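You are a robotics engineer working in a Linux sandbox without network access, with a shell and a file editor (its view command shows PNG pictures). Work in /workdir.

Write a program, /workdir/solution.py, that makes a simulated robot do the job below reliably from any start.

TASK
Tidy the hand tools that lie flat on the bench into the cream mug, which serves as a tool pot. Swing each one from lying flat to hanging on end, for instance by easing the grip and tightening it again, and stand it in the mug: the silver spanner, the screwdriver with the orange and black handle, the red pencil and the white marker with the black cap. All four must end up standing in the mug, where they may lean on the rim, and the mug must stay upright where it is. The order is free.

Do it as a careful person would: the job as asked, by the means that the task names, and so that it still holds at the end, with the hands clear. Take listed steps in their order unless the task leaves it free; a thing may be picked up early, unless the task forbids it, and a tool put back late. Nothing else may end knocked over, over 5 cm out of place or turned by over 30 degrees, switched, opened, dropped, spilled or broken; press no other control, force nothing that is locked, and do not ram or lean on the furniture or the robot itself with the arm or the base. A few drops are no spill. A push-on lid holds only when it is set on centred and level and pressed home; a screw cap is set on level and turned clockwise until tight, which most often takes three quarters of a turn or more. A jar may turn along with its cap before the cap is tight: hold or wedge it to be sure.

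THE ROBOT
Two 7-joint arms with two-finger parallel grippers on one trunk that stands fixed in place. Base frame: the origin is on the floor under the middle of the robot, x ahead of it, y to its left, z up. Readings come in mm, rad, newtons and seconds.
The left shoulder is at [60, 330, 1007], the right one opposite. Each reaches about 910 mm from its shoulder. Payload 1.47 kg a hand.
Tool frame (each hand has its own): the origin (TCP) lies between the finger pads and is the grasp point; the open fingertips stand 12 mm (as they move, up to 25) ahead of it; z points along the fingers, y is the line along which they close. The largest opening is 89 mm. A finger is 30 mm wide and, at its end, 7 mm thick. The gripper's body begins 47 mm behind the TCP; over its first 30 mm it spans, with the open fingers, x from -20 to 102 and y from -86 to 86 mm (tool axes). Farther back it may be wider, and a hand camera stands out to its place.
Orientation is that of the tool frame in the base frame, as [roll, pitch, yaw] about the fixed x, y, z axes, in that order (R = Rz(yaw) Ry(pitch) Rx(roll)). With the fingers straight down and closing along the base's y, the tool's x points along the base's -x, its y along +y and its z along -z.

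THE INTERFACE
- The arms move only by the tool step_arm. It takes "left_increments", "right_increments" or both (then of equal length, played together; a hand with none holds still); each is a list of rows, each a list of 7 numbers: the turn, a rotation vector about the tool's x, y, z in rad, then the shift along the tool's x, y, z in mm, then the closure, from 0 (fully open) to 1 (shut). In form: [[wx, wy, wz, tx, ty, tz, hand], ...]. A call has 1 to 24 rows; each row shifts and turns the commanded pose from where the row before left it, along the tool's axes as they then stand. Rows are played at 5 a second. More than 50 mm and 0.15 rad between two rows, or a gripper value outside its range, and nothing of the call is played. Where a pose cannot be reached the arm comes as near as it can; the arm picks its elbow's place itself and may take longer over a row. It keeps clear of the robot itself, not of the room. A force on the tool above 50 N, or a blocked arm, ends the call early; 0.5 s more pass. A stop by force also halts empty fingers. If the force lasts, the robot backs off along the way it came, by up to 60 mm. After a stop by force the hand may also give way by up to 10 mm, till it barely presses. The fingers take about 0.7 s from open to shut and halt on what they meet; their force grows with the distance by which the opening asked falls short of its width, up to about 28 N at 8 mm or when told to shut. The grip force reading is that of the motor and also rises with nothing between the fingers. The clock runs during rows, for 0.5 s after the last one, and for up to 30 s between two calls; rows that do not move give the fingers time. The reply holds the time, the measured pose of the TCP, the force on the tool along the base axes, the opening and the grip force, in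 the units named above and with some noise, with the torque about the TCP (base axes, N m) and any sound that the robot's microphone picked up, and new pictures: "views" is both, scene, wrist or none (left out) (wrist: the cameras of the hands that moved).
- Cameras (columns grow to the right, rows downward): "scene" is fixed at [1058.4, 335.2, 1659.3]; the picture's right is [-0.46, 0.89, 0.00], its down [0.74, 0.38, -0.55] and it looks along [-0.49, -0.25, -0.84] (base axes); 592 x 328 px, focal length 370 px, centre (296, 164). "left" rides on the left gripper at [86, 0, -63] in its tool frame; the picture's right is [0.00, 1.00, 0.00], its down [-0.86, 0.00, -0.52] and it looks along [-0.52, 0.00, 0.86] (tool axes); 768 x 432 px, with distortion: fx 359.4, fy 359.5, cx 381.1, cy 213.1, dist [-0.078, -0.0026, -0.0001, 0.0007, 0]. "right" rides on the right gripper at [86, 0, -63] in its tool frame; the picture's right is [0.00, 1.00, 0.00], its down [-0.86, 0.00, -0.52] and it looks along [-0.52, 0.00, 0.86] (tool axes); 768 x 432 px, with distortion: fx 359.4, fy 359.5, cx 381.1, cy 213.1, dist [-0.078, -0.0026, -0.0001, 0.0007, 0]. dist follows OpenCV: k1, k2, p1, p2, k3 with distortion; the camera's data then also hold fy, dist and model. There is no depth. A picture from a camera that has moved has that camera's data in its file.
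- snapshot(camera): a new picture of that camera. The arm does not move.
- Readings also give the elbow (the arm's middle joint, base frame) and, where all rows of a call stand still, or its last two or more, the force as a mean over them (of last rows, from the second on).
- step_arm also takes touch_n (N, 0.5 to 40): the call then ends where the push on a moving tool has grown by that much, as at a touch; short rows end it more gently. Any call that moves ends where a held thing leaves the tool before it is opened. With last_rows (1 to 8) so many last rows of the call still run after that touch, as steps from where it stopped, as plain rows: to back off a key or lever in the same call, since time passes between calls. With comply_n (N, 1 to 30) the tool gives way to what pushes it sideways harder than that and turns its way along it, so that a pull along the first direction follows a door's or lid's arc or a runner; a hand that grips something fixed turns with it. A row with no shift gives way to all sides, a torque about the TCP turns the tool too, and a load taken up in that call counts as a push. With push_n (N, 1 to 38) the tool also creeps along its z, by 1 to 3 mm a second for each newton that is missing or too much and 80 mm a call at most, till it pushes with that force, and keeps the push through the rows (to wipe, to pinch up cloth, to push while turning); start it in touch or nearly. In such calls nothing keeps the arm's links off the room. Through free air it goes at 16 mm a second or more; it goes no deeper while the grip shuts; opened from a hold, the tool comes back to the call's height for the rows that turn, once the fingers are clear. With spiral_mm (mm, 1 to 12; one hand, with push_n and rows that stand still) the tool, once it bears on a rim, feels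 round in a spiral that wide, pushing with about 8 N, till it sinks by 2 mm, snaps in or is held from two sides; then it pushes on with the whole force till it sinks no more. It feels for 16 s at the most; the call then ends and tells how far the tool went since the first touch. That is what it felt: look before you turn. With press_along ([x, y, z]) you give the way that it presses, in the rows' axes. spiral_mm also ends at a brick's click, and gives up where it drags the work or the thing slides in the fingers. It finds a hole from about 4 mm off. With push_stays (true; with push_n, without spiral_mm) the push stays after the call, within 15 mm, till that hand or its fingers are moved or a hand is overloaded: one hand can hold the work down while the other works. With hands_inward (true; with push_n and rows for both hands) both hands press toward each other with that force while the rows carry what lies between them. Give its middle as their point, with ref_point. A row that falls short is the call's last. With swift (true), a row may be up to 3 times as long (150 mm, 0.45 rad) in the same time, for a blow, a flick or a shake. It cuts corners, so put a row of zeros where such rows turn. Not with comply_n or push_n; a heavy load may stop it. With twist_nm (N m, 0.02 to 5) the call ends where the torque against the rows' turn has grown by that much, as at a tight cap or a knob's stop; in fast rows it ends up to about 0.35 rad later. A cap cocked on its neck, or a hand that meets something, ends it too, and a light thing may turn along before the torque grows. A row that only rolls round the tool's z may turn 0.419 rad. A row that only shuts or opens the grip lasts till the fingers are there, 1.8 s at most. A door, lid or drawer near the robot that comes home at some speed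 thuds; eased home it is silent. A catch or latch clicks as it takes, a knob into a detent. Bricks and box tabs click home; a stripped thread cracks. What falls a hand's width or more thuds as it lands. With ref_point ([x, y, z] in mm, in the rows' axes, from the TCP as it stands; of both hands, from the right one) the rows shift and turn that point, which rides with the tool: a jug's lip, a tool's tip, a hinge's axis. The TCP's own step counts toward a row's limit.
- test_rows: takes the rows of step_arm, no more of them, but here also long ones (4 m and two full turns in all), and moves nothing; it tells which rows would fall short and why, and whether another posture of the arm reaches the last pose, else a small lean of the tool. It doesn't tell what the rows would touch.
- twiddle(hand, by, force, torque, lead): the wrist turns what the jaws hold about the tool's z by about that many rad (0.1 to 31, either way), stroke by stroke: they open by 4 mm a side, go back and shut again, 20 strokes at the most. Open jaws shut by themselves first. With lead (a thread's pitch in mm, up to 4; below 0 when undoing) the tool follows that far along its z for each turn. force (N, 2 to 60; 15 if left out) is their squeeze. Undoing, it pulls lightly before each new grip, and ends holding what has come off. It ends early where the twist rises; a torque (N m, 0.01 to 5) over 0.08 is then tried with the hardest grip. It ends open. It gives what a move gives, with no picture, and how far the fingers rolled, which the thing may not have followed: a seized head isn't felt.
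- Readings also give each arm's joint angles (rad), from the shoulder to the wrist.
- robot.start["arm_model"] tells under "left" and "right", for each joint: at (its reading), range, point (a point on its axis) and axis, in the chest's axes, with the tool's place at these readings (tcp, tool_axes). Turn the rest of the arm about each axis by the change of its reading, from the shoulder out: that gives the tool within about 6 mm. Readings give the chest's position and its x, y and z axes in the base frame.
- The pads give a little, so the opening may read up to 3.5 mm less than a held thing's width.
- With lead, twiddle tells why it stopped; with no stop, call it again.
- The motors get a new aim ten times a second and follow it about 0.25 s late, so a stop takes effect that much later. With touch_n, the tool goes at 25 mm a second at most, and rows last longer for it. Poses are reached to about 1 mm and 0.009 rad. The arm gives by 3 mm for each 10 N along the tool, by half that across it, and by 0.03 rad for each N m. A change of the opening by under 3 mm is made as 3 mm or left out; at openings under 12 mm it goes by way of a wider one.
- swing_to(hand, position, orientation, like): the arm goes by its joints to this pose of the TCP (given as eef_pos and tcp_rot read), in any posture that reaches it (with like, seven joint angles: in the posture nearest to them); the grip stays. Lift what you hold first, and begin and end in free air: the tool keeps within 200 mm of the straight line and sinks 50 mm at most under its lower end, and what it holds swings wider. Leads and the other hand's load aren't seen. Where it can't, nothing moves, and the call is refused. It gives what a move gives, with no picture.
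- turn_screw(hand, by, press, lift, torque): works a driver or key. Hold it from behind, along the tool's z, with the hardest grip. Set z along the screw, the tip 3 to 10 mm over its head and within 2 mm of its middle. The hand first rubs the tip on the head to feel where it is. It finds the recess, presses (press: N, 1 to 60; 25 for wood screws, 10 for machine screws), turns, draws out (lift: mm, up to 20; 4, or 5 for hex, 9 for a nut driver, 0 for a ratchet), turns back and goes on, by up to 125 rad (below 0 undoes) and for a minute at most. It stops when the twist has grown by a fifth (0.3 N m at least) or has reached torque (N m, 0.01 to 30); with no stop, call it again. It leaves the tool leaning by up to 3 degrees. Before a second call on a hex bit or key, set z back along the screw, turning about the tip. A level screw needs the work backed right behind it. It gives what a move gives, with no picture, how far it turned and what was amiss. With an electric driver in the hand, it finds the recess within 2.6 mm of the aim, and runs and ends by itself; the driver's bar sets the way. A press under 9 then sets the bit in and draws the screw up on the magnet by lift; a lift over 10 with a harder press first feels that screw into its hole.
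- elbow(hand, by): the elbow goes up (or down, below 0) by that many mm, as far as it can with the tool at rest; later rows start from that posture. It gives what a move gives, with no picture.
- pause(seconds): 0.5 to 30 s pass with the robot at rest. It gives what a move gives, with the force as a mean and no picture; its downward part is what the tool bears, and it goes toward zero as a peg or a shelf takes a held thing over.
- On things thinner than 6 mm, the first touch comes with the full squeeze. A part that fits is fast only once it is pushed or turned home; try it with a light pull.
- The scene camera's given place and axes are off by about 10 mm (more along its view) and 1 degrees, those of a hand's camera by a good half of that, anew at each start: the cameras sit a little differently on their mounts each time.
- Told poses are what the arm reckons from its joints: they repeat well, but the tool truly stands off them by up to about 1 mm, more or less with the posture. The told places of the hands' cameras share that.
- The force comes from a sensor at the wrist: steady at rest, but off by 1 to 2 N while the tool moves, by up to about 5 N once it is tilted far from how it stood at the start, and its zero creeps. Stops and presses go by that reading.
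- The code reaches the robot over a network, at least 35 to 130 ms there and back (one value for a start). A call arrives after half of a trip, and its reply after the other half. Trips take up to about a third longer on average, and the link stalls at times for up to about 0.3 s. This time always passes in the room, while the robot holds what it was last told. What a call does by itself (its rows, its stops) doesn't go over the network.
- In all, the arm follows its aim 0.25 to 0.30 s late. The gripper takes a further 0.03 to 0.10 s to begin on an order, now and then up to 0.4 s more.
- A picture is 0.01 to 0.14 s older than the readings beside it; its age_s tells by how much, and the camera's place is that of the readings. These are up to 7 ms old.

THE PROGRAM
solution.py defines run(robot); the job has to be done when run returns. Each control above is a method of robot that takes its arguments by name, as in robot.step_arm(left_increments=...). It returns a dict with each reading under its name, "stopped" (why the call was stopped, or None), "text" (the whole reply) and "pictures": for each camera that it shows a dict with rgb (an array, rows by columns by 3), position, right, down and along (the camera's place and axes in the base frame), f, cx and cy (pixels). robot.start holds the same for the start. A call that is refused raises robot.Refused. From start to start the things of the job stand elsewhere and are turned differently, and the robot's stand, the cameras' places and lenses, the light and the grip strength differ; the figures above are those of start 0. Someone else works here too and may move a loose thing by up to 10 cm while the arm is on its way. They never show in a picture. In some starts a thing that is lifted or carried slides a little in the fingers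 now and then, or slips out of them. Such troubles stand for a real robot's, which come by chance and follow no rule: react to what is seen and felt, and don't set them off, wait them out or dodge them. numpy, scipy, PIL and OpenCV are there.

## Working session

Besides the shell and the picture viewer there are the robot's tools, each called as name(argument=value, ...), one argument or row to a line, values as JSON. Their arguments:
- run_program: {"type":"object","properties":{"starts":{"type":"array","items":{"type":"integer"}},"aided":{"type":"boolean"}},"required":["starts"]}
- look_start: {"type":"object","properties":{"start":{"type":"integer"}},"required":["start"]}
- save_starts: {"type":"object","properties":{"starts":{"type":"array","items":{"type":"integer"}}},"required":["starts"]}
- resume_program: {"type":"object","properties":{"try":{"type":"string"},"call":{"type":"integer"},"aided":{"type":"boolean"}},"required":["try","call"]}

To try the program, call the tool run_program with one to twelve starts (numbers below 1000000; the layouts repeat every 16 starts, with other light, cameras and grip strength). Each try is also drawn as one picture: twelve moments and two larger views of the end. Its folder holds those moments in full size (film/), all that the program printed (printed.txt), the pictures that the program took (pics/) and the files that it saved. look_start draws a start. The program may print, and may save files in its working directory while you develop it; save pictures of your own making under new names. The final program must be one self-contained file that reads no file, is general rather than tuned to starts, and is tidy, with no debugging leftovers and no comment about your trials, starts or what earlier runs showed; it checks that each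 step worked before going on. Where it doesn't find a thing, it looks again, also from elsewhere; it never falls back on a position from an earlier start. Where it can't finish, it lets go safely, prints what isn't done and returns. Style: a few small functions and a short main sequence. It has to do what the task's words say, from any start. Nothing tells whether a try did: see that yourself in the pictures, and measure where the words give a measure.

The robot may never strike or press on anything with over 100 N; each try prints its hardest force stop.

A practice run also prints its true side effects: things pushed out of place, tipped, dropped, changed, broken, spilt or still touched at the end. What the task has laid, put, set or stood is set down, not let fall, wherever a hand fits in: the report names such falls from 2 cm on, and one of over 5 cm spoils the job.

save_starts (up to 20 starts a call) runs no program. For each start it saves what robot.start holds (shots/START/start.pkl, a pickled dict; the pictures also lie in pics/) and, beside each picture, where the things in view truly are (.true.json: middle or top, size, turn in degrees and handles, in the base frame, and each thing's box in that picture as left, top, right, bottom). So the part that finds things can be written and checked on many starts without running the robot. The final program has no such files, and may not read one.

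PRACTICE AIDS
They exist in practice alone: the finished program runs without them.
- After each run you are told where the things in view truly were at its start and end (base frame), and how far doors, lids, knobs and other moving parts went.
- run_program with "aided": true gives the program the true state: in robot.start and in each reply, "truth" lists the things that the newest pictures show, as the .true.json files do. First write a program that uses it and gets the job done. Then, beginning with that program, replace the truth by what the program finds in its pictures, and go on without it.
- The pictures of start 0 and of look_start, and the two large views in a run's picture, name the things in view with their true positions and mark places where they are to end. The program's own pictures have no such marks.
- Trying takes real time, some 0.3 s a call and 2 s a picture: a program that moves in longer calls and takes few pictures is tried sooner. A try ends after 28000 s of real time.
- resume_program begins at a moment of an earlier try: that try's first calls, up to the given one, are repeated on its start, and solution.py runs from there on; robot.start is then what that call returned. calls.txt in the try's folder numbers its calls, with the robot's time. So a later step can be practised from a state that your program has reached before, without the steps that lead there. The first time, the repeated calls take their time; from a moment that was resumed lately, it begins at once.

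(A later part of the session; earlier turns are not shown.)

```bash
cd /workdir; sed -n 440,900p dev/core.py
```

```text
    def __init__(self, robot, name):
        self.robot, self.name, self.side = robot, name, 1 if name == 'left' else -1
        self.shoulder = np.add(robot.start['chest position'], robot.start['arm_model'][name]['point'][0])
        self.closure, self.held_width, self.fix = 0., 0., None
        self.read(robot.start)

    def read(self, reply):
        self.place = np.array(reply[f'{self.name}_eef_pos'])
        self.axes = Rotation.from_euler('xyz', reply[f'{self.name}_tcp_rot']).as_matrix()
        self.width, self.roll = reply[f'{self.name}_width'], reply[f'{self.name}_joint angles'][6] * self.side
        if self.width < self.held_width / 2:
            self.held_width = 0.
            raise Setback('it slipped out of the fingers')
        return reply['stopped']

    def play(self, rows, **guard):
        """Plays the rows and tells why they were stopped, if they were."""
        for i in range(0, len(rows), 24):
            stopped = self.read(self.robot.step_arm(**{f'{self.name}_increments': rows[i:i + 24]}, **guard))
            if stopped:
                return stopped

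    def follow(self, poses, step=35., **guard):
        place, axes, rows = self.place, self.axes, []
        for to_place, to_axes in poses:
            turn = Rotation.from_matrix(axes.T @ to_axes).as_rotvec()
            count = int(max(norm(to_place - place) / step, norm(turn) / .13)) + 1
            for i in range(count):
                shift = (to_place - place) @ axes @ Rotation.from_rotvec(turn * i / count).as_matrix()
                rows.append([*(turn / count).tolist(), *(shift / count).tolist(), self.closure])
            place, axes = to_place, to_axes
        return self.play(rows, **guard)

    def shift(self, by, **options):
        return self.follow([(self.place + by, self.axes)], **options)

    def stance(self):
        """Place, yaw and tilt of the hand."""
        yaw = bearing(np.cross(UP, self.axes[:, 1]))
        return self.place, yaw, np.arctan2(self.axes[:, 2] @ heading(yaw), -self.axes[2, 2])

    def route(self, stances):
        """Poses through these stances, turning the way round that the wrist's roll allows."""
        place, yaw, tilt = self.stance()
        roll, poses = self.roll + wrap(yaw - bearing(place - self.shoulder) - self.roll), []
        yaw = roll + bearing(place - self.shoulder)
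        for to_place, to_yaw, to_tilt in stances:
            outward = bearing(to_place - self.shoulder)
            to_yaw = outward + wrap(to_yaw - outward)
            count = int(max(norm(to_place - place) / 34, np.hypot(to_yaw - yaw, to_tilt - tilt) / .125)) + 1
            poses += [(place + (to_place - place) * s, attitude(yaw + (to_yaw - yaw) * s, tilt + (to_tilt - tilt) * s))
                      for s in np.arange(1, count + 1) / count]
            place, yaw, tilt = to_place, to_yaw, to_tilt
        return poses

    def go(self, *stances):
        """Goes through the stances and tells whether it got there."""
        poses = self.route(stances)
        self.follow(poses)
        place, axes = poses[-1]
        return norm(self.place - place) < 6 and Rotation.from_matrix(self.axes.T @ axes).magnitude() < .06

    def overreach(self, place, yaw, tilt):
        """How far a stance lies beyond the arm's reach."""
        wrist = place - attitude(yaw, tilt)[:, 2] * 247 - self.shoulder
        return norm(wrist[:2]) - 76 - np.sqrt(max(628 ** 2 - wrist[2] ** 2, 0))

    def above(self, stance, z):
        """The stance at height z that is nearest above this one and in reach."""
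        place, yaw, tilt = at_height(stance[0], z), *stance[1:]
        return place - heading(bearing(place - self.shoulder)) * max(0, self.overreach(place, yaw, tilt)), yaw, tilt

    def set_opening(self, width):
        self.closure, self.held_width = float(np.clip(1 - width / 89, 0, 1)), 0.
        self.play([[0.] * 6 + [self.closure]])

    def raise_elbow(self):
        self.read(self.robot.elbow(hand=self.name, by=200))

    def park(self):
        """Backs off, rises and waits in front of its shoulder with open fingers."""
        _, yaw, tilt = self.stance()
        if self.place[2] < TRAVEL - 40:
            back = self.place - self.axes[:, 2] * 50, yaw, tilt
            self.go(back, self.above(back, TRAVEL))
        self.go((at_height(self.shoulder + (340, 0, 0), TRAVEL + 90), -.3 * self.side, .5))
        self.set_opening(89)
        self.raise_elbow()

    def look(self):
        picture = self.robot.snapshot(camera=self.name)['pictures'][self.name]
        return View(picture, np.zeros(6) if self.fix is None else self.fix)

    def look_at(self, target, yaw, tilt, distance):
        self.go((target - attitude(yaw, tilt) @ (SIGHT * distance + CAMERA), yaw, tilt))
        return self.look()

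    def toward(self, mug):
        """The yaw at which the level hand comes at the mug with its elbow high: from its own side."""
        return bearing(mug - self.shoulder) - .8 * self.side


# ---------------------------------------------------------------- looking around

def survey(arm, world, offset):
    """Looks at the arm's half of the bench from four sides and notes what lies there."""
    middle = np.array([600 + offset[0], 50 + (210 + offset[1]) * arm.side, BENCH])
    views = [arm.look_at(middle + (ahead, -inward * arm.side, 0), yaw * arm.side, tilt, distance)
             for ahead, inward, yaw, tilt, distance in
             ((20, 0, 1.4, .26, 370), (40, 0, 0, .7, 420), (-40, 0, -1.4, .54, 355), (-20, 80, -.35, .35, 355))]
    arm.park()
    if arm.fix is None:
        arm.fix = calibrate(views)
    for tool in (tool for tool in TOOLS if tool not in world.done):
        pose, match = find_lying(tool, views)
        if match > .32:
            world.lying[tool] = pose
            world.standing.pop(tool, None)
    return views


def note_mug(world, views, least):
    """Finds the mug anew. Tells by how much it has moved, or None if it is not seen."""
    mug, match = find_mug(views)
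    if match > least:
        moved, world.mug = mug - world.mug, mug
        world.standing = {tool: (start + moved, axis) for tool, (start, axis) in world.standing.items()}
        return norm(moved)


def watch(watcher, arm, mug):
    """A side view of the mug and of the place where the other arm's tool hangs before it."""
    target = mug + UP * 160 - heading(arm.toward(mug)) * 60
    return watcher.look_at(target, bearing(mug - watcher.shoulder) + .25 * watcher.side, 1.4, 320)


def inspect(arm, watcher, world, swerve=0.):
    """Looks at the mug from three sides and notes which tools stand in it, and how."""
    views = [watch(watcher, arm, world.mug)]
    watcher.park()
    views += [arm.look_at(world.mug + UP * 125, arm.toward(world.mug) + swerve, tilt, 280) for tilt in (1.2, .6)]
    arm.park()
    if note_mug(world, views, .25) is None:
        raise Setback('the mug is not where it was')
    world.handle, world.done = find_handle(views, world.mug), set()
    for tool in (tool for tool in TOOLS if tool in world.flipped and tool not in world.lying):
        pose, match = find_standing(tool, world.flipped[tool], views, world.mug)
        if match > .25:
            world.standing[tool] = pose
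            world.done.add(tool)
            for view in views:
                view.blank(tool.balls(*pose))


def search_mug(arms, world):
    """Surveys the bench, from ever other places, until the mug is found."""
    for offset in VANTAGES:
        views = [view for arm in arms for view in survey(arm, world, offset)]
        if note_mug(world, views, .18) is not None:
            world.handle = find_handle(views, world.mug)
            return True
    return False


def search_tool(arms, world, tool):
    """Looks for a tool from ever other places: on the bench and, if it has been there, in the mug."""
    for i, offset in enumerate(VANTAGES):
        for arm in arms:
            survey(arm, world, offset)
            if tool in world.lying:
                return
        if tool in world.flipped:
            inspect(arms[i % 2], arms[1 - i % 2], world, (.35, .35, -.35)[i])
            if tool in world.done:
                return
    world.missing.add(tool)


# ---------------------------------------------------------------- planning

def hanging(grip, foot, yaw):
    """The stance in which the tool hangs straight down with its foot at this point."""
    return foot + UP * grip.reach - heading(yaw) * grip.depth, yaw, np.pi / 2 + grip.pivot


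def beside(arm, world, grip, distance):
    """The stance in which the tool hangs this far before the mug, its foot higher than the rim."""
    toward = arm.toward(world.mug)
    return hanging(grip, world.mug - heading(toward) * distance + UP * (MUG_HEIGHT + 20), toward)


def plan_grasp(arms, world, tool):
    """The arm, grip, stance and opening with the most room and reach."""
    others = {other: pose for other, pose in world.lying.items() if other is not tool}
    plans = []
    for arm, grip in product(arms, tool.grips):
        foot, up = tool.ends(*world.lying[tool], grip.flipped)
        length, yaw = tool.outline.length, bearing(up)
        width = 2 * tool.outline.radius_at(length - grip.reach if grip.flipped else grip.reach)
        axes, pinch = attitude(yaw, grip.pivot), foot + up * grip.reach
        place = at_height(pinch - axes[:, 2] * (FINGERTIP - tool.outline.thickness / 2), BENCH + FINGERTIP)
        hand = shifted(hand_balls(place, axes, width + 14), np.arange(0, 200, 25)[:, None] * UP)
        cost = (grip.cost + 25 * world.failed.count((tool, arm.name, grip))
                + 4 * max(0, 15 - world.room_by_mug(hand).min()) + 4 * max(0, 2 - world.room(hand[0], others))
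                + 6 * max(0, arm.overreach(place + UP * 60, yaw, grip.pivot) + 5) + 80 * ((place - world.mug)[1] * arm.side < 0)
                + 3 * abs(wrap(yaw - bearing(place - arm.shoulder)) + .8 * arm.side))
        plans.append((cost, arm, grip, (place, yaw, grip.pivot), width))
    return min(plans, key=lambda plan: plan[0])[1:]


def plan_carry(arm, world, tool, grip):
    """Stances that bring the level tool to the place of the swing: low, if the mug is not in the way."""
    place, yaw, tilt = arm.stance()
    toward, plans = arm.toward(world.mug), []
    for cost, z, aside in ((0, BENCH + 80, 0), (3, BENCH + 80, 70), (6, BENCH + 80, 140), (20, TRAVEL, 0)):
        stances = [arm.above((place, yaw, tilt), z), arm.above((place + (0, aside * arm.side, 0), yaw, tilt), z),
                   arm.above((world.mug - heading(toward) * 240, toward - .4 * arm.side, tilt), z)]
        balls = np.array([np.vstack([hand_balls(*pose, arm.width), tool.balls(*tool.held(grip, *pose))])
                          for pose in arm.route(stances)[1:]])
        plans.append((cost + 2 * max(0, 20 - world.room_by_mug(balls).min()), stances))
    return min(plans, key=lambda plan: plan[0])[1]


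def plan_slot(arm, world, tool, grip, blocked):
    """Where to stand the foot, and the hand's yaw: the way down with the most room for tool and hand."""
    feet = at_height(np.array(list(product(range(-30, 31, 2), repeat=2))), 0)
    feet = feet[norm(feet) < MUG_INSIDE - tool.outline.thickness / 2]
    floor, plans = world.mug + UP * MUG_FLOOR, []
    for swerve in (0, -.3, .3):
        yaw = arm.toward(world.mug) + swerve
        place, _, tilt = hanging(grip, floor, yaw)
        axes = attitude(yaw, tilt)
        rod = tool.balls(*tool.ends(floor, UP, grip.flipped))
        flat = np.maximum(rod[:, 3:] - tool.outline.thickness / 2 - 1, 0)
        rod = np.vstack([rod + np.hstack([flat * way * axes[:, 1], -flat]) for way in (-1, 1)])
        hand = hand_balls(place, axes, arm.width + 8)
        down = np.arange(0, 106, 15)[:, None] * UP
        path = np.vstack([down, down[-1] - np.arange(15, 76, 20)[:, None] * heading(yaw)])
        wall = (MUG_INSIDE - norm((shifted(rod, feet)[..., :3] - floor)[..., :2]) - rod[:, 3]).min(1)
        by_rod = np.min([world.room(shifted(rod, feet + step), world.standing) for step in path], 0)
        by_hand = np.min([world.room_by_mug(shifted(hand, feet + step)) for step in path[::2]], 0)
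        cost = (np.maximum(0, 6 - wall) ** 2 + .6 * np.maximum(0, 6 - by_rod) ** 2 + .4 * np.maximum(0, 6 - by_hand) ** 2
                + 1.5 * norm(feet[:, :2] - tool.slot) + 15 * abs(swerve)
                + sum(12 * np.maximum(0, 9 - norm(feet - foot)) for foot in blocked))
        plans.append((cost.min(), feet[cost.argmin()], yaw))
    return min(plans, key=lambda plan: plan[0])[1:]


# ---------------------------------------------------------------- the steps

def reach_for(arms, world, tool):
    """Brings a hand over the tool, following it if it has been moved. Gives the last plan."""
    arm, grip, (place, yaw, tilt), width = plan_grasp(arms, world, tool)
    for _ in range(4):
        arm.set_opening(width + 14)
        arm.go(arm.above(arm.stance(), max(TRAVEL, arm.place[2])), arm.above((place, yaw, tilt), TRAVEL))
        if not arm.go(arm.above((place, yaw, tilt), BENCH + 105)):
            world.failed.append((tool, arm.name, grip))
            raise Setback('the hand does not get over it')
        pose, match = find_lying(tool, [arm.look()])
        if match < .35:
            pose, match = find_lying(tool, [arm.look_at(at_height(place, BENCH) - heading(yaw) * 40, yaw, tilt, 370)])
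        if match < .35:
            raise Setback('it is not where it was seen')
        world.lying[tool] = pose
        plan = plan_grasp(arms, world, tool)
        if plan[0] is not arm:
            arm.park()
        elif arm.place[2] < BENCH + 120 and norm(plan[2][0] - place) < 20 and abs(wrap(plan[2][1] - yaw)) < .15:
            return plan
        arm, grip, (place, yaw, tilt), width = plan
    raise Setback('it does not stay in one place')


def pick(arms, world, tool):
    """Pinches the tool with the fingertips down on the bench. Gives the arm and its grip."""
    arm, grip, (place, yaw, tilt), width = reach_for(arms, world, tool)
    world.failed.append((tool, arm.name, grip))
    if not arm.go((place + UP * 45, yaw, tilt)):
        raise Setback('the hand does not get down to it')
    if not arm.follow([(place + UP * 10, attitude(yaw, tilt))], 5, touch_n=3):
        arm.follow([(place - UP * 6, attitude(yaw, tilt))], 2, touch_n=3)
    if arm.place[2] > place[2] + 3 + 15 * abs(tilt):
        raise Setback('a finger came down on something')
    arm.set_opening(0)
    if abs(arm.width - width) > 3.5:
        arm.set_opening(max(width, arm.width) + 14)
        raise Setback('the fingers did not close on it')
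    world.failed.pop()
    del world.lying[tool]
    arm.held_width = arm.width
    return arm, Grip(grip.reach, grip.flipped, grip.pivot, FINGERTIP - tool.outline.thickness / 2)


def swing(arm, world, grip, carry):
    """Carries the tool clear of the mug and swings it from level to hanging on end."""
    if not arm.go(*carry, arm.above(carry[-1], max(carry[-1][0][2], BENCH + 140))):
        raise Setback('the hand does not get to the place of the swing')
    arm.raise_elbow()
    if not arm.go(beside(arm, world, grip, 240)):
        raise Setback('the wrist does not swing it on end')


def straighten(arm, watcher, world, tool, grip, before):
    """Corrects the hand until the tool is seen to hang straight down. Gives the grip as it truly is."""
    for distance in (165, 135, 180, 150):
        arm.go(beside(arm, world, grip, distance))
        seen, match = find_held(tool, grip, arm, before, watcher.look())
        if match > .22:
            if grip.agrees(seen):
                return grip
            if seen.reach < MUG_HEIGHT:
                raise Setback('it is held too low to reach the bottom of the mug')
            grip = seen
    raise Setback('it is not seen to hang straight')


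def lower(arm, tool, grip, foot, yaw):
    """Lowers the hanging tool by touch, leaning it over at the last. Tells whether it got to the bottom."""
    place, _, tilt = hanging(grip, foot, yaw)
    lean = Rotation.from_rotvec(np.cross(UP, (*tool.lean, 0)) / (MUG_HEIGHT - MUG_FLOOR)).as_matrix()
    leant, leant_axes = foot + lean @ (place - foot), lean @ attitude(yaw, tilt)
    if not arm.follow([(place + UP * 35, attitude(yaw, tilt)), (leant + UP * 12, leant_axes)], 5, touch_n=3):
        arm.follow([(leant - UP * 30, leant_axes)], 2, touch_n=2)
    return (grip.pose(arm.place, arm.axes)[0] - foot)[2] < 14


def let_go(arm, world, tool, grip, yaw):
    """Eases the fingers off the standing tool and draws them away sideways."""
    world.standing[tool] = tool.held(grip, arm.place, arm.axes)
    arm.set_opening(arm.width + 12)
    arm.shift(-heading(yaw) * 40 + UP * 4, step=8)
    arm.shift(-heading(yaw) * 70 + UP * 120)
    arm.set_opening(89)


def stand(arm, watcher, world, tool, grip):
    """Stands the hanging tool in the mug, measuring both anew while the foot hangs over a free place."""
    before = watch(watcher, arm, world.mug)
    if note_mug(world, [before], .25) is None:
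        raise Setback('the mug is not in sight')
    grip, blocked = straighten(arm, watcher, world, tool, grip, before), []
    world.flipped[tool] = grip.flipped
    for _ in range(7):
        slot, yaw = plan_slot(arm, world, tool, grip, blocked)
        over = world.mug + slot + UP * (MUG_HEIGHT + 17)
        far = norm((grip.pose(arm.place, arm.axes)[0] - over)[:2]) > 70
        if not arm.go(*[hanging(grip, over - heading(yaw) * 80, yaw)] * int(far), hanging(grip, over, yaw)):
            raise Setback('the hand does not get over the mug')
        view = watcher.look()
        seen, match = find_held(tool, grip, arm, before, view)
        if match > .22 and not grip.agrees(seen):
            grip, blocked = seen, []
        elif (note_mug(world, [view], .25) or 0) < 5:
            if lower(arm, tool, grip, over - UP * (MUG_HEIGHT + 17 - MUG_FLOOR), yaw):
                return let_go(arm, world, tool, grip, yaw)
            arm.go(hanging(grip, over, yaw))
            blocked.append(slot)
    raise Setback('it does not go down in the mug')


def lay_back(arm, carry, start):
    """Takes the tool back the way it came and sets it down."""
    z = arm.place[2]
    clear = [arm.above(arm.stance(), max(z, TRAVEL + 20))] if arm.stance()[2] > .5 else []
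    arm.go(*clear, arm.above(carry[-1], max(z, BENCH + 140)), *carry[::-1])
    arm.follow([(start[0] - UP * 3, attitude(*start[1:]))], 4, touch_n=8)
    arm.set_opening(arm.width + 14)


def tidy(arms, world, tool):
    """One attempt at taking a tool from the bench to the mug."""
    arm, grip = pick(arms, world, tool)
    watcher = arms[1 - arms.index(arm)]
    start, carry = arm.stance(), plan_carry(arm, world, tool, grip)
    try:
        swing(arm, world, grip, carry)
        stand(arm, watcher, world, tool, grip)
    finally:
        if arm.held_width:
            lay_back(arm, carry, start)
    inspect(arm, watcher, world)


def run(robot):
    arms, world = [Arm(robot, 'left'), Arm(robot, 'right')], World()
    for arm in arms:
        _, yaw, tilt = arm.stance()
        arm.go((at_height(arm.shoulder + (320, 0, 0), TRAVEL + 110), yaw + 1.2 * arm.side, tilt))
    if not search_mug(arms, world):
        return print('Nothing is done: the mug was not found.')
    for tool in [tool for tool in TOOLS for _ in range(4)] * 2:
        try:
            if tool not in world.done | world.missing | set(world.lying):
                search_tool(arms, world, tool)
            if tool in world.lying:
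                tidy(arms, world, tool)
        except (Setback, robot.Refused) as trouble:
            print(f'{tool.name}: {trouble}')
            world.lying.pop(tool, None)
            for arm in sorted(arms, key=lambda arm: arm.place[2]):
                arm.park()
    undone = [tool.name for tool in TOOLS if tool not in world.done]
    print(f'Not seen standing in the mug: {", ".join(undone)}.' if undone else 'All four tools stand in the mug.')
```

```bash
cd /workdir; cat dev/wrap.py; cat dev/rec.py; cat dev/kin.py
```

```text
# ================================================================ dev logging
import pickle as _pk, time as _time, builtins as _bi, traceback as _tb
_LOG, _PICS, _CALLS, _T, _ST = [], [], [], {}, dict(n=0, clock=0)
def _log(*a): _LOG.append('%3d %6.1f ' % (_ST['n'], _ST['clock']) + ' '.join(map(str, a)))
def print(*a): _log('PRINT', *a); _bi.print(*a)
np.set_printoptions(suppress=True, linewidth=200, precision=1)
_TN = {'spanner': 'spanner', 'pencil': 'pencil', 'screwdriver': 'cross screwdriver', 'marker': 'whiteboard marker'}
class _Robot:
    def __init__(s, r): s.r = r; s.start = r.start; s.Refused = r.Refused
    def __getattr__(s, k):
        f = getattr(s.r, k)
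        def g(**kw):
            r = f(**kw); _ST['n'] += 1; _ST['clock'] = r.get('clock', _ST['clock'])
            for t in r.get('truth', []): _T[t['name']] = t
            if k == 'snapshot':
                p = dict(r['pictures'][kw['camera']]); p['rgb'] = cv2.imencode('.png', p['rgb'])[1]
                r['pictures'][kw['camera']]['id'] = p['id'] = len(_PICS); _PICS.append(dict(pic=p, hand=kw['camera'], truth=r.get('truth'), n=_ST['n']))
            else:
                h = kw.get('hand') or ('left' if 'left_increments' in kw else 'right')
                _log('     ', k[:5], h[0], np.round(r[h + '_eef_pos']).astype(int), 'w', r[h + '_width'], 'q', np.round(r[h + '_joint angles'], 1), 'elb', int(r[h + '_elbow'][2]), 'F', np.round(r[h + '_wrist_force']), ('STOP ' + str(r['stopped'])[:60]) if r['stopped'] else '', r.get('sound') or '')
            return r
        return g
def _err(tool, pose):
    t = _T.get(_TN[tool.name])
    mid = pose[0] + pose[1] * (tool.outline.length / 2 + (12 if tool.name == 'marker' else 0))
    return 'mid %s ax %s err %s' % (mid.round(), np.round(pose[1] * 100), (mid - t['centre']) if t else '')
def _hook(name, show):
    f = globals()[name]
    def g(*a, **k):
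        t = _time.time(); r = f(*a, **k)
        try: _log(name, show(r, *a), '(%.1fs)' % (_time.time() - t))
        except Exception as e: _log(name, 'logerr', repr(e))
        return r
    globals()[name] = g
_ids = lambda vs: [v.picture['id'] for v in vs]
def _rec(kind, **k): _CALLS.append(dict(kind=kind, n=_ST['n'], truth=dict(_T), **k)); return ''
def _tmug():
    if 'mug' in _T: return np.array(_T['mug']['centre']) - 17.5 * heading(np.radians(_T['mug']['yaw']))
_hook('calibrate', lambda r, vs: '%s %s' % (r[:3], np.degrees(r[3:])) + _rec('fix', fix=r, ids=_ids(vs)))
_hook('find_lying', lambda r, t, vs: '%s %s %.2f %s' % (t.name, _ids(vs), r[1], _err(t, r[0])) + _rec('lying', tool=t.name, ids=_ids(vs), r=r))
_hook('find_mug', lambda r, vs: '%s %.2f %s err %s' % (_ids(vs), r[1], r[0], (r[0] - _tmug())[:2] if 'mug' in _T else '') + _rec('mug', ids=_ids(vs), r=r))
_hook('find_handle', lambda r, vs, m: '%d true %s' % (np.degrees(bearing(r)), _T.get('mug', {}).get('yaw')))
def _held(r, t, g, arm, b, v):
    s = r[0]; pose = t.held(s, arm.place, arm.axes)
    return '%s %s %.2f reach %.0f pivot %.0f depth %.0f %s' % (t.name, _ids([b, v]), r[1], s.reach, np.degrees(s.pivot), s.depth, _err(t, pose)) + _rec('held', tool=t.name, ids=_ids([b, v]), r=(pose, r[1]), grip=(g.reach, g.flipped, g.pivot, g.depth), place=arm.place, axes=arm.axes)
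_hook('find_held', _held)
_hook('find_standing', lambda r, t, f, vs, m: '%s %s %.2f %s' % (t.name, _ids(vs), r[1], _err(t, r[0])) + _rec('standing', tool=t.name, ids=_ids(vs), r=r, flipped=f, mug=m))
_hook('plan_grasp', lambda r, *a: '%s %s %s yaw %d' % (r[0].name, (r[1].reach, r[1].flipped), r[2][0], np.degrees(r[2][1])))
_hook('plan_carry', lambda r, *a: '%s' % [s[0].round() for s in r])
_hook('plan_slot', lambda r, arm, w, *a: '%s swerve %.1f' % (r[0], r[1] - arm.toward(w.mug)))
_hook('lower', lambda r, arm, t, g, foot, yaw: '%s foot %s' % (r, g.pose(arm.place, arm.axes)[0] - foot))
_go = Arm.go
def _go2(s, *st):
    ok = _go(s, *st)
    if not ok: _log('SHORT', s.name, st[-1][0].round(), np.degrees(st[-1][1:]).round(), 'by', (s.place - st[-1][0]).round(), np.degrees(Rotation.from_matrix(s.axes.T @ attitude(*st[-1][1:])).magnitude()).round())
    return ok
Arm.go = _go2
_run = run
def run(robot):
    try: _run(_Robot(robot))
    except Exception: _log(_tb.format_exc()); raise
    finally:
        open('log.txt', 'w').write('\n'.join(_LOG) + '\n'); _pk.dump(dict(pics=_PICS, calls=_CALLS), open('rec.pkl', 'wb'))
import sys; sys.path.insert(0,'dev')
from core import *
import pickle, glob, time
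np.set_printoptions(suppress=True,linewidth=220,precision=1)
TN = {'spanner': 'spanner', 'pencil': 'pencil', 'screwdriver': 'cross screwdriver', 'marker': 'whiteboard marker'}
TL={t.name:t for t in TOOLS}
class Rec:
    def __init__(s,run):
        d=pickle.load(open(run+'/rec.pkl','rb')); s.pics,s.calls=d['pics'],d['calls']; s.name=run.split('/')[-1]
        s.fix={s.pics[c['ids'][0]]['hand']:c['fix'] for c in s.calls if c['kind']=='fix'}
    def view(s,i):
        p=dict(s.pics[i]['pic']); p['rgb']=cv2.imdecode(p['rgb'],1); return View(p,s.fix[s.pics[i]['hand']])
def recs(pat): return (Rec(r) for p in pat.split(',') for r in sorted(glob.glob('runs/'+p+'*')) if glob.glob(r+'/rec.pkl'))
def err(tool,pose,truth):
    t=truth.get(TN[tool.name]); mid=pose[0]+pose[1]*(tool.outline.length/2+(12 if tool.name=='marker' else 0))
    return mid-t['centre'] if t else np.full(3,np.nan)
def line(im,v,tool,pose,col=(255,0,0)):
    for p in v.project(tool.balls(*pose)[::2,:3]): cv2.circle(im,(int(p[0]),int(p[1])),1,col,-1)
def crop(im,v,P,w=240,h=300,dy=0):
    u,r=v.project(P).astype(int); u=np.clip(u-w//2,0,768-w); r=np.clip(r-h//2+dy,0,432-h); return im[r:r+h,u:u+w].copy()
def sheet(ims,cols):
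    while len(ims)%cols: ims.append(ims[0]*0)
    cv2.imwrite('tmp/a.png',np.vstack([np.hstack(ims[i:i+cols]) for i in range(0,len(ims),cols)]))
def label(im,t): cv2.putText(im,t,(2,12),0,.42,(255,255,255),1,cv2.LINE_AA); return im
if __name__=='__main__':
    kind,pat=sys.argv[1:3]; tools=sys.argv[3].split(',') if len(sys.argv)>3 else list(TN); ims=[]
    for R in recs(pat):
        for c in R.calls:
            if c['kind']==kind and c['tool'] in tools:
                for i in (c['ids'][1:] if kind=='held' else c['ids']):
                    v=R.view(i); im=v.picture['rgb'][...,::-1].copy(); pose=c['r'][0]; line(im,v,TL[c['tool']],pose)
                    ims.append(label(crop(im,v,pose[0]+pose[1]*90),'%s #%d %s %.2f'%(R.name[4:],i,c['tool'][:3],c['r'][1])))
    sheet(ims,9 if kind=='standing' else 8)
import sys; sys.path.insert(0,'dev')
from core import *
import pickle
np.set_printoptions(suppress=True,linewidth=200,precision=2)
S=pickle.load(open('shots/0/start.pkl','rb'))
class K:
    def __init__(s,h):
        m=S['arm_model'][h]; s.at=np.array(m['at']); s.p=np.array(m['point'])+S['chest position']; s.a=np.array(m['axis']); s.rng=np.array(m['range'])
        s.tcp=np.array(m['tcp'])+S['chest position']; s.R=np.array(m['tool_axes']).T; s.side=1 if h=='left' else -1; s.shoulder=s.p[0]
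    def fk(s,q):
        R=np.eye(3); t=np.zeros(3); pts=[]
        for p,a,d in zip(s.p,s.a,q-s.at):
            pts.append(R@p+t); r=Rotation.from_rotvec(a*d).as_matrix(); t=R@(p-r@p)+t; R=R@r
        return R@s.tcp+t,R@s.R,np.array(pts)
    def ik(s,place,axes,like,w=.02):
        def f(q):
            p,R,_=s.fk(q); return np.r_[(p-place)/100,Rotation.from_matrix(R.T@axes).as_rotvec()*3,(q-like)*w]
        q=least_squares(f,np.clip(like,s.rng[:,0]+.01,s.rng[:,1]-.01),bounds=s.rng.T).x
        return q,norm(f(q)[:6]),s.fk(q)[2][3]
MUGS=[(698,24),(500,36),(700,48),(693,-88),(708,93),(645,181),(647,55),(601,46),(608,137),(657,-38)]
def watchpose(k,mug,off=.25):
    mug=np.array([*mug,BENCH]); other=k.shoulder*[1,-1,1]; tw=bearing(mug-other)+.8*k.side
    target=mug+UP*160-heading(tw)*60; yaw=bearing(mug-k.shoulder)+off*k.side; A=attitude(yaw,1.4)
    return target-A@(SIGHT*320+CAMERA),A
if __name__=='__main__':
    for h in ('left','right'):
        k=K(h); p,R,_=k.fk(np.array(S[h+'_joint angles'])); print(p,S[h+'_eef_pos'])
        print('park',k.ik(at_height(k.shoulder+(340,0,0),1100),attitude(-.3*k.side,.5),np.array([0,-.9,0,2.5,.2,1,-.5])))
        for like in ([.6,-.6,0,2.5,-.9,-.7,1],[.6,-.6,0,2.5,.9,-.7,0],[.6,-.6,0,2.5,-2.2,.7,2.2]):
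            print(like)
            for m in MUGS:
                P,A=watchpose(k,m); print('  ',m,P.round(),*k.ik(P,A,np.array(like)))
```

```bash
cd /workdir; grep -v '      ' runs/008_start3/log.txt | cut -c1-190 | head -120
```

```text
 14   25.4 calibrate [ 5.   5.9 16.8] [-0.5 -0.4  0.3] (1.8s)
 14   25.4 find_lying marker [0, 1, 2, 3] 0.13 mid [417. 236. 759.] ax [76. 65.  0.] err [-109.6  512.4    0. ] (3.8s)
 14   25.4 find_lying screwdriver [0, 1, 2, 3] 0.15 mid [623. 741. 766.] ax [  -0. -100.    0.] err [218.8 912.2   0.5] (5.9s)
 14   25.4 find_lying pencil [0, 1, 2, 3] 0.66 mid [566. 357. 754.] ax [  9. 100.   0.] err [-0.1 -1.5  0. ] (2.4s)
 14   25.4 find_lying spanner [0, 1, 2, 3] 0.43 mid [407. 229. 754.] ax [-76. -64.   0.] err [-1.2 -2.1  0. ] (2.2s)
 26   52.3 calibrate [-2.8  1.5 13.8] [-0.   0.   0.1] (2.5s)
 26   52.3 find_lying marker [4, 5, 6, 7] 0.63 mid [ 528. -275.  759.] ax [100.   0.   0.] err [1.1 0.9 0. ] (2.6s)
 26   52.3 find_lying screwdriver [4, 5, 6, 7] 0.27 mid [ 406. -169.  766.] ax [ 15. -99.   0.] err [2.1 2.1 0.5] (2.6s)
 26   52.3 find_lying pencil [4, 5, 6, 7] 0.29 mid [567. 353. 754.] ax [ 10. 100.   0.] err [ 0.7 -6.4  0. ] (2.1s)
 26   52.3 find_lying spanner [4, 5, 6, 7] 0.18 mid [ 494. -280.  754.] ax [100.   3.   0.] err [  86.4 -510.6    0. ] (1.4s)
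 26   52.3 find_mug [0, 1, 2, 3, 4, 5, 6, 7] 0.26 [501.   33.6 750. ] err [ 1. -3.] (0.7s)
 26   52.3 find_handle -51 true -51.0 (0.0s)
 26   52.3 plan_grasp right (123, False) [ 570.8 -275.1  775. ] yaw 0 (0.0s)
 30   63.0 find_lying marker [8] 0.89 mid [ 526. -278.  759.] ax [100.   1.   0.] err [-1.2 -2.   0. ] (0.4s)
 30   63.0 plan_grasp right (123, False) [ 568.5 -277.6  775. ] yaw 0 (0.0s)
 34   69.2 plan_carry [array([ 569., -277.,  830.]), array([ 569., -277.,  830.]), array([ 481., -206.,  830.])] (0.0s)
 39   81.8 find_mug [9] 0.52 [500.7  38.1 750. ] err [0.7 1.5] (0.1s)
 41   83.2 find_held marker [9, 10] 0.47 reach 121 pivot -4 depth 15 mid [ 489. -124.  948.] ax [ -1.  -7. 100.] err [-0.2 -1.1  1.7] (0.4s)
 43   84.4 find_held marker [9, 11] 0.50 reach 117 pivot -2 depth 19 mid [491. -94. 948.] ax [ -0.   3. 100.] err [0.1 0.7 4.3] (0.4s)
 43   84.4 plan_slot [18.  8.  0.] swerve 0.0 (0.0s)
 45   86.7 find_held marker [9, 12] 0.50 reach 122 pivot -3 depth 17 mid [518.  47. 942.] ax [  1.   3. 100.] err [0.1 0.3 0.8] (0.4s)
 45   86.7 find_mug [12] 0.45 [500.1  38.4 750. ] err [0.1 1.8] (0.1s)
 47   94.2 lower True foot [ 0.1 -1.6 -1. ] (9.2s)
 63  113.1 find_mug [13, 14, 15] 0.60 [500.1  35.7 750. ] err [ 0.1 -0.9] (0.2s)
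 63  113.1 find_handle -51 true -51.0 (0.0s)
 63  113.1 find_standing marker [13, 14, 15] 0.59 mid [519.  42. 837.] ax [  6.   3. 100.] err [-0.3 -2.5  3.1] (0.4s)
 74  130.4 find_lying screwdriver [16, 17, 18, 19] 0.13 mid [411. 226. 766.] ax [79. 61.  0.] err [  6.8 397.    0.5] (1.4s)
 74  130.4 find_lying pencil [16, 17, 18, 19] 0.64 mid [566. 357. 754.] ax [ 10. 100.   0.] err [-0.1 -1.6  0. ] (1.0s)
 74  130.4 find_lying spanner [16, 17, 18, 19] 0.42 mid [406. 229. 754.] ax [-75. -66.   0.] err [-2.3 -2.1  0. ] (1.1s)
 85  150.7 find_lying screwdriver [20, 21, 22, 23] 0.25 mid [ 406. -169.  766.] ax [ 14. -99.   0.] err [2.3 2.2 0.5] (1.3s)
 85  150.7 find_lying pencil [20, 21, 22, 23] 0.28 mid [565. 349. 754.] ax [  7. 100.   0.] err [-1.4 -9.9  0. ] (1.9s)
 85  150.7 find_lying spanner [20, 21, 22, 23] 0.07 mid [409. 223. 754.] ax [77. 63.  0.] err [ 1.5 -7.5  0. ] (1.2s)
 96  170.5 find_lying screwdriver [24, 25, 26, 27] 0.22 mid [ 405. -172.  766.] ax [ 14. -99.   0.] err [ 1.2 -0.7  0.5] (1.5s)
 96  170.5 find_lying pencil [24, 25, 26, 27] 0.75 mid [566. 358. 754.] ax [ 10. 100.   0.] err [ 0.3 -1.1  0. ] (1.0s)
 96  170.5 find_lying spanner [24, 25, 26, 27] 0.56 mid [406. 229. 754.] ax [-76. -66.   0.] err [-1.6 -1.6  0. ] (1.0s)
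107  191.1 find_lying screwdriver [28, 29, 30, 31] 0.30 mid [ 404. -168.  766.] ax [ 12. -99.   0.] err [-0.1  2.9  0.5] (1.2s)
107  191.1 find_lying pencil [28, 29, 30, 31] 0.56 mid [565. 353. 754.] ax [ 10. 100.   0.] err [-0.9 -6.1  0. ] (1.0s)
107  191.1 find_lying spanner [28, 29, 30, 31] 0.26 mid [393. 212. 754.] ax [77. 63.  0.] err [-14.8 -18.6   0. ] (1.2s)
118  212.1 find_lying screwdriver [32, 33, 34, 35] 0.14 mid [635. 647. 766.] ax [100.   1.   0.] err [231.3 817.8   0.5] (2.4s)
118  212.1 find_lying pencil [32, 33, 34, 35] 0.87 mid [566. 357. 754.] ax [  9. 100.   0.] err [-0.  -2.1  0. ] (1.0s)
118  212.1 find_lying spanner [32, 33, 34, 35] 0.44 mid [406. 229. 754.] ax [-75. -66.   0.] err [-1.7 -2.3  0. ] (1.1s)
129  232.2 find_lying screwdriver [36, 37, 38, 39] 0.27 mid [ 407. -170.  766.] ax [ 14. -99.   0.] err [3.5 1.1 0.5] (1.3s)
129  232.2 find_lying pencil [36, 37, 38, 39] 0.14 mid [968. 223. 754.] ax [-99. -15.   0.] err [ 401.7 -135.8    0. ] (1.5s)
129  232.2 find_lying spanner [36, 37, 38, 39] 0.09 mid [ 721. -123.  754.] ax [   0. -100.    0.] err [ 312.8 -353.6    0. ] (1.8s)
129  232.2 plan_grasp left (147, True) [560.6 297.7 775. ] yaw -95 (0.0s)
133  241.8 find_lying pencil [40] 0.94 mid [566. 359. 754.] ax [ 10. 100.   0.] err [-0.2 -0.2  0. ] (0.3s)
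133  241.8 plan_grasp left (147, True) [559.9 299.6 775. ] yaw -95 (0.0s)
137  248.2 plan_carry [array([560., 300., 830.]), array([560., 300., 830.]), array([457., 272., 830.])] (0.0s)
142  258.6 find_mug [41] 0.60 [499.2  35.3 750. ] err [-0.8 -1.3] (0.1s)
144  259.9 find_held pencil [41, 42] 0.73 reach 156 pivot -14 depth 29 mid [473. 174. 953.] ax [  4. -24. -97.] err [ 1.8 -2.3 -2.2] (0.8s)
146  261.5 find_held pencil [41, 43] 0.72 reach 156 pivot -14 depth 29 mid [475. 168. 952.] ax [  -1.   -0. -100.] err [ 1.4 -2.3 -2.6] (0.5s)
146  261.5 plan_slot [-22.   6.   0.] swerve 0.0 (0.9s)
148  264.7 find_held pencil [41, 44] 0.68 reach 156 pivot -14 depth 29 mid [477.  40. 949.] ax [   0.   -1. -100.] err [ 1.5 -2.2 -2.7] (0.5s)
148  264.7 find_mug [44] 0.60 [499.3  35.2 750. ] err [-0.7 -1.4] (0.1s)
150  272.8 lower True foot [ 0.8  0.5 -3.1] (12.8s)
166  291.5 find_mug [45, 46, 47] 0.51 [499.7  36.2 750. ] err [-0.3 -0.4] (0.3s)
166  291.5 find_handle -48 true -51.0 (0.0s)
166  291.5 find_standing marker [45, 46, 47] 0.51 mid [518.  42. 837.] ax [  4.   4. 100.] err [-0.7 -1.6  3.1] (0.6s)
166  291.5 find_standing pencil [45, 46, 47] 0.70 mid [506.  17. 828.] ax [-13.  57. -81.] err [-0.5 -0.8 -1.2] (0.5s)
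166  291.5 plan_grasp left (126, False) [377.7 203.7 775. ] yaw -138 (0.0s)
170  300.0 find_lying spanner [48] 0.68 mid [409. 232. 754.] ax [-75. -66.   0.] err [1.1 0.8 0. ] (0.3s)
170  300.0 plan_grasp left (126, False) [380.6 206.7 775. ] yaw -138 (0.0s)
174  306.5 plan_carry [array([380., 206., 830.]), array([380., 206., 830.]), array([456., 272., 830.])] (0.0s)
179  317.1 find_mug [49] 0.59 [499.3  35.2 750. ] err [-0.7 -1.4] (0.1s)
181  319.2 find_held spanner [49, 50] 0.28 reach 125 pivot -1 depth 24 mid [470. 194. 954.] ax [ -0.   2. 100.] err [ 1.9 -3.2  1.1] (0.4s)
183  320.5 find_held spanner [49, 51] 0.21 reach 141 pivot -9 depth -2 mid [472. 186. 937.] ax [-2. 14. 99.] err [  4.6 -13.    1.9] (0.5s)
184  322.0 PRINT spanner: it slipped out of the fingers
201  349.7 find_lying screwdriver [52, 53, 54, 55] 0.14 mid [623. 741. 766.] ax [  -0. -100.    0.] err [218.9 912.2   0.5] (1.8s)
201  349.7 find_lying spanner [52, 53, 54, 55] 0.14 mid [747. 211. 754.] ax [-80.  60.   0.] err [ 389.3 -134.9  750. ] (1.1s)
212  370.7 find_lying screwdriver [56, 57, 58, 59] 0.23 mid [ 406. -169.  766.] ax [ 14. -99.   0.] err [2.3 1.7 0.5] (1.4s)
212  370.7 find_lying spanner [56, 57, 58, 59] 0.10 mid [ 722. -125.  754.] ax [  -0. -100.    0.] err [ 363.5 -470.9  750. ] (1.1s)
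223  389.3 find_lying screwdriver [60, 61, 62, 63] 0.21 mid [ 405. -172.  766.] ax [ 12. -99.   0.] err [ 1.4 -0.8  0.5] (1.3s)
223  389.3 find_lying spanner [60, 61, 62, 63] 0.11 mid [747. 210. 754.] ax [-78.  62.   0.] err [ 389.3 -136.3  750. ] (1.0s)
234  408.9 find_lying screwdriver [64, 65, 66, 67] 0.34 mid [ 404. -168.  766.] ax [ 12. -99.   0.] err [0.4 3.3 0.5] (1.3s)
234  408.9 find_lying spanner [64, 65, 66, 67] 0.12 mid [ 722. -150.  754.] ax [  1. 100.   0.] err [ 364.2 -496.   750. ] (1.0s)
245  427.6 find_lying screwdriver [68, 69, 70, 71] 0.19 mid [937. 659. 766.] ax [ -0. 100.   0.] err [533.  829.6   0.5] (1.5s)
245  427.6 find_lying spanner [68, 69, 70, 71] 0.19 mid [747. 210. 754.] ax [-79.  62.   0.] err [ 388.9 -136.   750. ] (1.1s)
256  448.4 find_lying screwdriver [72, 73, 74, 75] 0.32 mid [ 407. -170.  766.] ax [ 14. -99.   0.] err [3.2 0.9 0.5] (1.3s)
256  448.4 find_lying spanner [72, 73, 74, 75] 0.11 mid [608. 103. 754.] ax [ 47. -88.   0.] err [ 249.5 -243.2  750. ] (1.1s)
256  448.4 plan_grasp right (129, False) [ 407.7 -195.6  775. ] yaw -83 (0.0s)
260  457.7 find_lying screwdriver [76] 0.61 mid [ 402. -170.  766.] ax [ 11. -99.   0.] err [-1.9  1.4  0.5] (0.4s)
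260  457.7 plan_grasp right (129, False) [ 405.1 -197.6  775. ] yaw -83 (0.0s)
264  465.1 plan_carry [array([ 405., -197.,  830.]), array([ 405., -197.,  830.]), array([ 481., -204.,  830.])] (0.0s)
265  466.4 PRINT screwdriver: it slipped out of the fingers
272  476.6 PRINT Not seen standing in the mug: screwdriver, spanner.
```

```bash
cd /workdir; grep -v '      ' runs/008_start12/log.txt | cut -c1-190 | head -90; ls runs/008_start12 runs/008_start12/film
```

```text
 14   25.8 calibrate [-2.7  2.4 -6.5] [-0.1  0.4 -0.7] (1.0s)
 14   25.8 find_lying marker [0, 1, 2, 3] 0.51 mid [ 628. -179.  759.] ax [100.   2.   0.] err [ 1.3 -2.7  0. ] (1.0s)
 14   25.8 find_lying screwdriver [0, 1, 2, 3] 0.21 mid [ 540. -151.  766.] ax [   1. -100.    0.] err [ 0.3 -1.1  0.5] (1.5s)
 14   25.8 find_lying pencil [0, 1, 2, 3] 0.63 mid [663. 421. 754.] ax [ 31. -95.   0.] err [-1.1  1.9  0. ] (2.1s)
 14   25.8 find_lying spanner [0, 1, 2, 3] 0.53 mid [487. 396. 754.] ax [ 20. -98.   0.] err [0.4 2.  0. ] (1.1s)
 26   52.1 calibrate [-4.3  0.1 -1.9] [ 0.6  0.7 -0.5] (1.6s)
 26   52.1 find_lying marker [4, 5, 6, 7] 0.68 mid [ 629. -175.  759.] ax [100.   3.   0.] err [2.  0.7 0. ] (3.4s)
 26   52.1 find_lying screwdriver [4, 5, 6, 7] 0.43 mid [ 541. -147.  766.] ax [  -0. -100.    0.] err [1.2 3.2 0.5] (5.5s)
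 26   52.1 find_lying pencil [4, 5, 6, 7] 0.06 mid [ 558. -106.  754.] ax [ 22. -98.   0.] err [-105.8 -524.6    0. ] (3.5s)
 26   52.1 find_lying spanner [4, 5, 6, 7] 0.19 mid [ 626. -176.  754.] ax [-100.   -2.    0.] err [ 138.7 -569.8    0. ] (2.9s)
 26   52.1 find_mug [0, 1, 2, 3, 4, 5, 6, 7] 0.49 [601.   47.1 750. ] err [-0.   0.3] (1.2s)
 26   52.1 find_handle 11 true 14.0 (0.0s)
 26   52.1 plan_grasp right (123, False) [ 671.7 -174.   775. ] yaw 1 (0.0s)
 30   63.8 find_lying marker [8] 0.84 mid [ 626. -174.  759.] ax [100.   1.   0.] err [-0.9  1.9  0. ] (0.2s)
 30   63.8 plan_grasp right (123, False) [ 668.8 -173.6  775. ] yaw 0 (0.0s)
 34   70.6 plan_carry [array([ 668., -173.,  830.]), array([ 668., -173.,  830.]), array([ 562., -190.,  830.])] (0.0s)
 39   82.7 find_mug [9] 0.54 [600.9  47.8 750. ] err [-0.1  1.1] (0.2s)
 41   84.2 find_held marker [9, 10] 0.39 reach 121 pivot -0 depth 17 mid [ 574. -114.  948.] ax [ -0.  -0. 100.] err [-0.6  0.7  0.6] (0.5s)
 41   84.2 plan_slot [18.  8.  0.] swerve 0.0 (0.1s)
 43   86.7 find_held marker [9, 11] 0.41 reach 118 pivot 1 depth 18 mid [620.  57. 947.] ax [  0.   1. 100.] err [0.5 0.8 3. ] (0.4s)
 43   86.7 find_mug [11] 0.48 [601.4  47.8 750. ] err [0.4 1. ] (0.1s)
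 45   94.6 lower True foot [-0.1 -0.3 -4.1] (11.6s)
 61  115.8 find_mug [12, 13, 14] 0.57 [601.8  47.4 750. ] err [0.8 0.6] (0.2s)
 61  115.8 find_handle 11 true 14.0 (0.0s)
 61  115.8 find_standing marker [12, 13, 14] 0.57 mid [619.  54. 837.] ax [ 7.  7. 99.] err [ 0.3 -0.7  2.8] (0.4s)
 61  115.8 plan_grasp right (129, False) [ 541.1 -174.9  775. ] yaw -90 (0.0s)
 65  123.8 find_lying screwdriver [15] 0.60 mid [ 541. -149.  766.] ax [   0. -100.    0.] err [0.5 0.9 0.5] (0.3s)
 65  123.8 plan_grasp right (129, False) [ 540.6 -177.3  775. ] yaw -89 (0.0s)
 69  130.9 plan_carry [array([ 540., -178.,  830.]), array([ 540., -178.,  830.]), array([ 563., -189.,  830.])] (0.0s)
 73  141.7 PRINT screwdriver: it slipped out of the fingers
 91  167.8 find_lying screwdriver [16, 17, 18, 19] 0.30 mid [ 570. -139.  766.] ax [-25.  97.   0.] err [ 0.2 -0.9  0.5] (1.6s)
 91  167.8 find_lying pencil [16, 17, 18, 19] 0.63 mid [663. 421. 754.] ax [ 31. -95.   0.] err [-1.4  2.4  0. ] (1.1s)
 91  167.8 find_lying spanner [16, 17, 18, 19] 0.55 mid [487. 396. 754.] ax [ 19. -98.   0.] err [0.2 2.4 0. ] (1.1s)
102  189.5 find_lying screwdriver [20, 21, 22, 23] 0.42 mid [ 570. -141.  766.] ax [-26.  96.   0.] err [ 0.4 -3.   0.5] (2.4s)
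102  189.5 find_lying pencil [20, 21, 22, 23] 0.07 mid [526.   9. 754.] ax [ 31. -95.   0.] err [-138.3 -410.4    0. ] (1.0s)
102  189.5 find_lying spanner [20, 21, 22, 23] 0.12 mid [825. -19. 754.] ax [  -2. -100.    0.] err [ 338.  -413.5    0. ] (1.0s)
102  189.5 plan_grasp right (129, False) [ 563.  -113.9  775. ] yaw 105 (0.0s)
106  199.6 find_lying screwdriver [24] 0.60 mid [ 569. -139.  766.] ax [-27.  96.   0.] err [-1.1 -1.   0.5] (0.3s)
106  199.6 plan_grasp right (129, False) [ 561.3 -111.9  775. ] yaw 105 (0.0s)
110  206.1 plan_carry [array([ 561., -111.,  830.]), array([ 561., -111.,  830.]), array([ 563., -189.,  830.])] (0.0s)
113  212.2 PRINT screwdriver: it slipped out of the fingers
130  237.8 find_lying screwdriver [25, 26, 27, 28] 0.32 mid [ 575. -129.  766.] ax [  6. 100.   0.] err [-3.8 -4.9  0.5] (1.9s)
130  237.8 find_lying pencil [25, 26, 27, 28] 0.63 mid [663. 421. 754.] ax [ 31. -95.   0.] err [-0.9  1.8  0. ] (1.0s)
130  237.8 find_lying spanner [25, 26, 27, 28] 0.52 mid [487. 397. 754.] ax [ 20. -98.   0.] err [0.1 2.8 0. ] (1.0s)
130  237.8 plan_grasp right (129, False) [ 576.9 -100.8  775. ] yaw 86 (0.0s)
134  248.3 find_lying screwdriver [29] 0.57 mid [ 575. -127.  766.] ax [  6. 100.   0.] err [-4.3 -2.6  0.5] (0.3s)
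134  248.3 plan_grasp right (129, False) [576.4 -98.5 775. ] yaw 86 (0.0s)
136  252.5 PRINT screwdriver: a finger came down on something
154  280.5 find_lying screwdriver [30, 31, 32, 33] 0.33 mid [ 575. -127.  766.] ax [  6. 100.   0.] err [-3.8 -3.1  0.5] (1.4s)
154  280.5 find_lying pencil [30, 31, 32, 33] 0.64 mid [663. 421. 754.] ax [ 31. -95.   0.] err [-1.1  2.2  0. ] (1.0s)
154  280.5 find_lying spanner [30, 31, 32, 33] 0.51 mid [487. 396. 754.] ax [ 19. -98.   0.] err [0.2 2.5 0. ] (1.5s)
154  280.5 plan_grasp right (129, False) [577. -99. 775.] yaw 86 (0.0s)
158  291.2 find_lying screwdriver [34] 0.56 mid [ 575. -127.  766.] ax [  6. 100.   0.] err [-3.8 -2.6  0.5] (0.3s)
158  291.2 plan_grasp right (129, False) [576.8 -98.5 775. ] yaw 86 (0.0s)
160  295.6 PRINT screwdriver: a finger came down on something
167  306.1 plan_grasp left (147, False) [681.2 364.5 775. ] yaw -72 (0.0s)
171  313.4 find_lying pencil [35] 0.96 mid [663. 422. 754.] ax [ 30. -95.   0.] err [-0.8  2.5  0. ] (0.3s)
171  313.4 plan_grasp left (147, False) [681.3 364.9 775. ] yaw -72 (0.0s)
175  321.8 plan_carry [array([681., 365., 830.]), array([681., 365., 830.]), array([533., 277., 830.])] (0.0s)
180  332.1 find_mug [36] 0.58 [599.2  46.1 750. ] err [-1.9 -0.4] (0.1s)
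182  333.6 find_held pencil [36, 37] 0.66 reach 149 pivot 1 depth 25 mid [552. 202. 950.] ax [  1.  -1. 100.] err [ 0.5 -2.5 -5.1] (0.5s)
182  333.6 plan_slot [-22.   6.   0.] swerve 0.0 (1.0s)
184  337.1 find_held pencil [36, 38] 0.62 reach 149 pivot 0 depth 21 mid [578.  52. 948.] ax [ -0.  -0. 100.] err [-0.2  1.7 -4.2] (0.4s)
184  337.1 find_mug [38] 0.58 [599.5  46.6 750. ] err [-1.6  0.1] (0.1s)
186  345.5 lower True foot [-0.7  0.9 -3.8] (15.0s)
202  367.6 find_mug [39, 40, 41] 0.55 [600.6  46.9 750. ] err [-0.5  0.4] (0.4s)
202  367.6 find_handle 11 true 15.0 (0.0s)
202  367.6 find_standing marker [39, 40, 41] 0.54 mid [619.  53. 837.] ax [  4.  -1. 100.] err [ 0.2 -1.6  3.2] (0.5s)
202  367.6 find_standing pencil [39, 40, 41] 0.72 mid [608.  32. 827.] ax [ 30. -52.  80.] err [-2.1  1.3  0.2] (0.6s)
202  367.6 plan_grasp left (126, False) [494.5 359.2 775. ] yaw -78 (0.0s)
206  374.7 find_lying spanner [42] 0.62 mid [488. 398. 754.] ax [ 20. -98.   0.] err [0.6 3.9 0. ] (0.2s)
206  374.7 plan_grasp left (126, False) [495.2 360.7 775. ] yaw -78 (0.0s)
211  382.7 PRINT spanner: the fingers did not close on it
229  409.8 find_lying screwdriver [43, 44, 45, 46] 0.32 mid [ 575. -130.  766.] ax [  6. 100.   0.] err [-3.7 -5.7  0.5] (1.3s)
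229  409.8 find_lying spanner [43, 44, 45, 46] 0.43 mid [535. 477. 754.] ax [ 15. -99.   0.] err [1.1 1.9 0. ] (1.1s)
229  409.8 plan_grasp left (126, False) [540.6 439.3 775. ] yaw -81 (0.0s)
233  418.1 find_lying spanner [47] 0.63 mid [535. 478. 754.] ax [ 16. -99.   0.] err [0.8 2.9 0. ] (0.2s)
233  418.1 plan_grasp left (126, False) [540.8 440.4 775. ] yaw -80 (0.0s)
237  426.6 plan_carry [array([541., 440., 830.]), array([541., 440., 830.]), array([532., 277., 830.])] (0.0s)
242  437.1 find_mug [48] 0.56 [599.1  46.1 750. ] err [-2.  -0.4] (0.1s)
244  438.6 find_held spanner [48, 49] 0.32 reach 124 pivot -1 depth 21 mid [552. 203. 955.] ax [ -0.   1. 100.] err [ 0.5  1.2 -1.2] (0.4s)
244  438.6 plan_slot [ 6. 22.  0.] swerve -0.3 (1.8s)
246  443.0 find_held spanner [48, 50] 0.35 reach 125 pivot -2 depth 21 mid [605.  68. 952.] ax [  0.   4. 100.] err [ 0.8  0.8 -0.7] (0.4s)
246  443.0 find_mug [50] 0.51 [599.1  46.2 750. ] err [-2.  -0.3] (0.1s)
248  451.1 lower True foot [ 0.4 -0.9 -4.1] (13.3s)
264  472.4 find_mug [51, 52, 53] 0.52 [600.6  46.9 750. ] err [-0.5  0.4] (0.2s)
264  472.4 find_handle 16 true 15.0 (0.0s)
264  472.4 find_standing marker [51, 52, 53] 0.45 mid [620.  49. 837.] ax [  3.   2. 100.] err [-0.3 -2.   3.2] (0.4s)
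264  472.4 find_standing pencil [51, 52, 53] 0.75 mid [609.  31. 829.] ax [ 20. -53.  82.] err [-2.5  1.6 -0.9] (0.5s)
264  472.4 find_standing spanner [51, 52, 53] 0.38 mid [599.  75. 843.] ax [-1. 24. 97.] err [-0.7 -3.6 -0.5] (0.5s)
runs/008_start12:
calls.txt
film
film.png
log.txt
pics
printed.txt
rec.pkl
solution.py

runs/008_start12/film:
00_0s.png
01_23s.png
02_65s.png
03_92s.png
04_118s.png
05_154s.png
06_205s.png
07_260s.png
08_322s.png
09_403s.png
10_526s.png
11_643s.png
```

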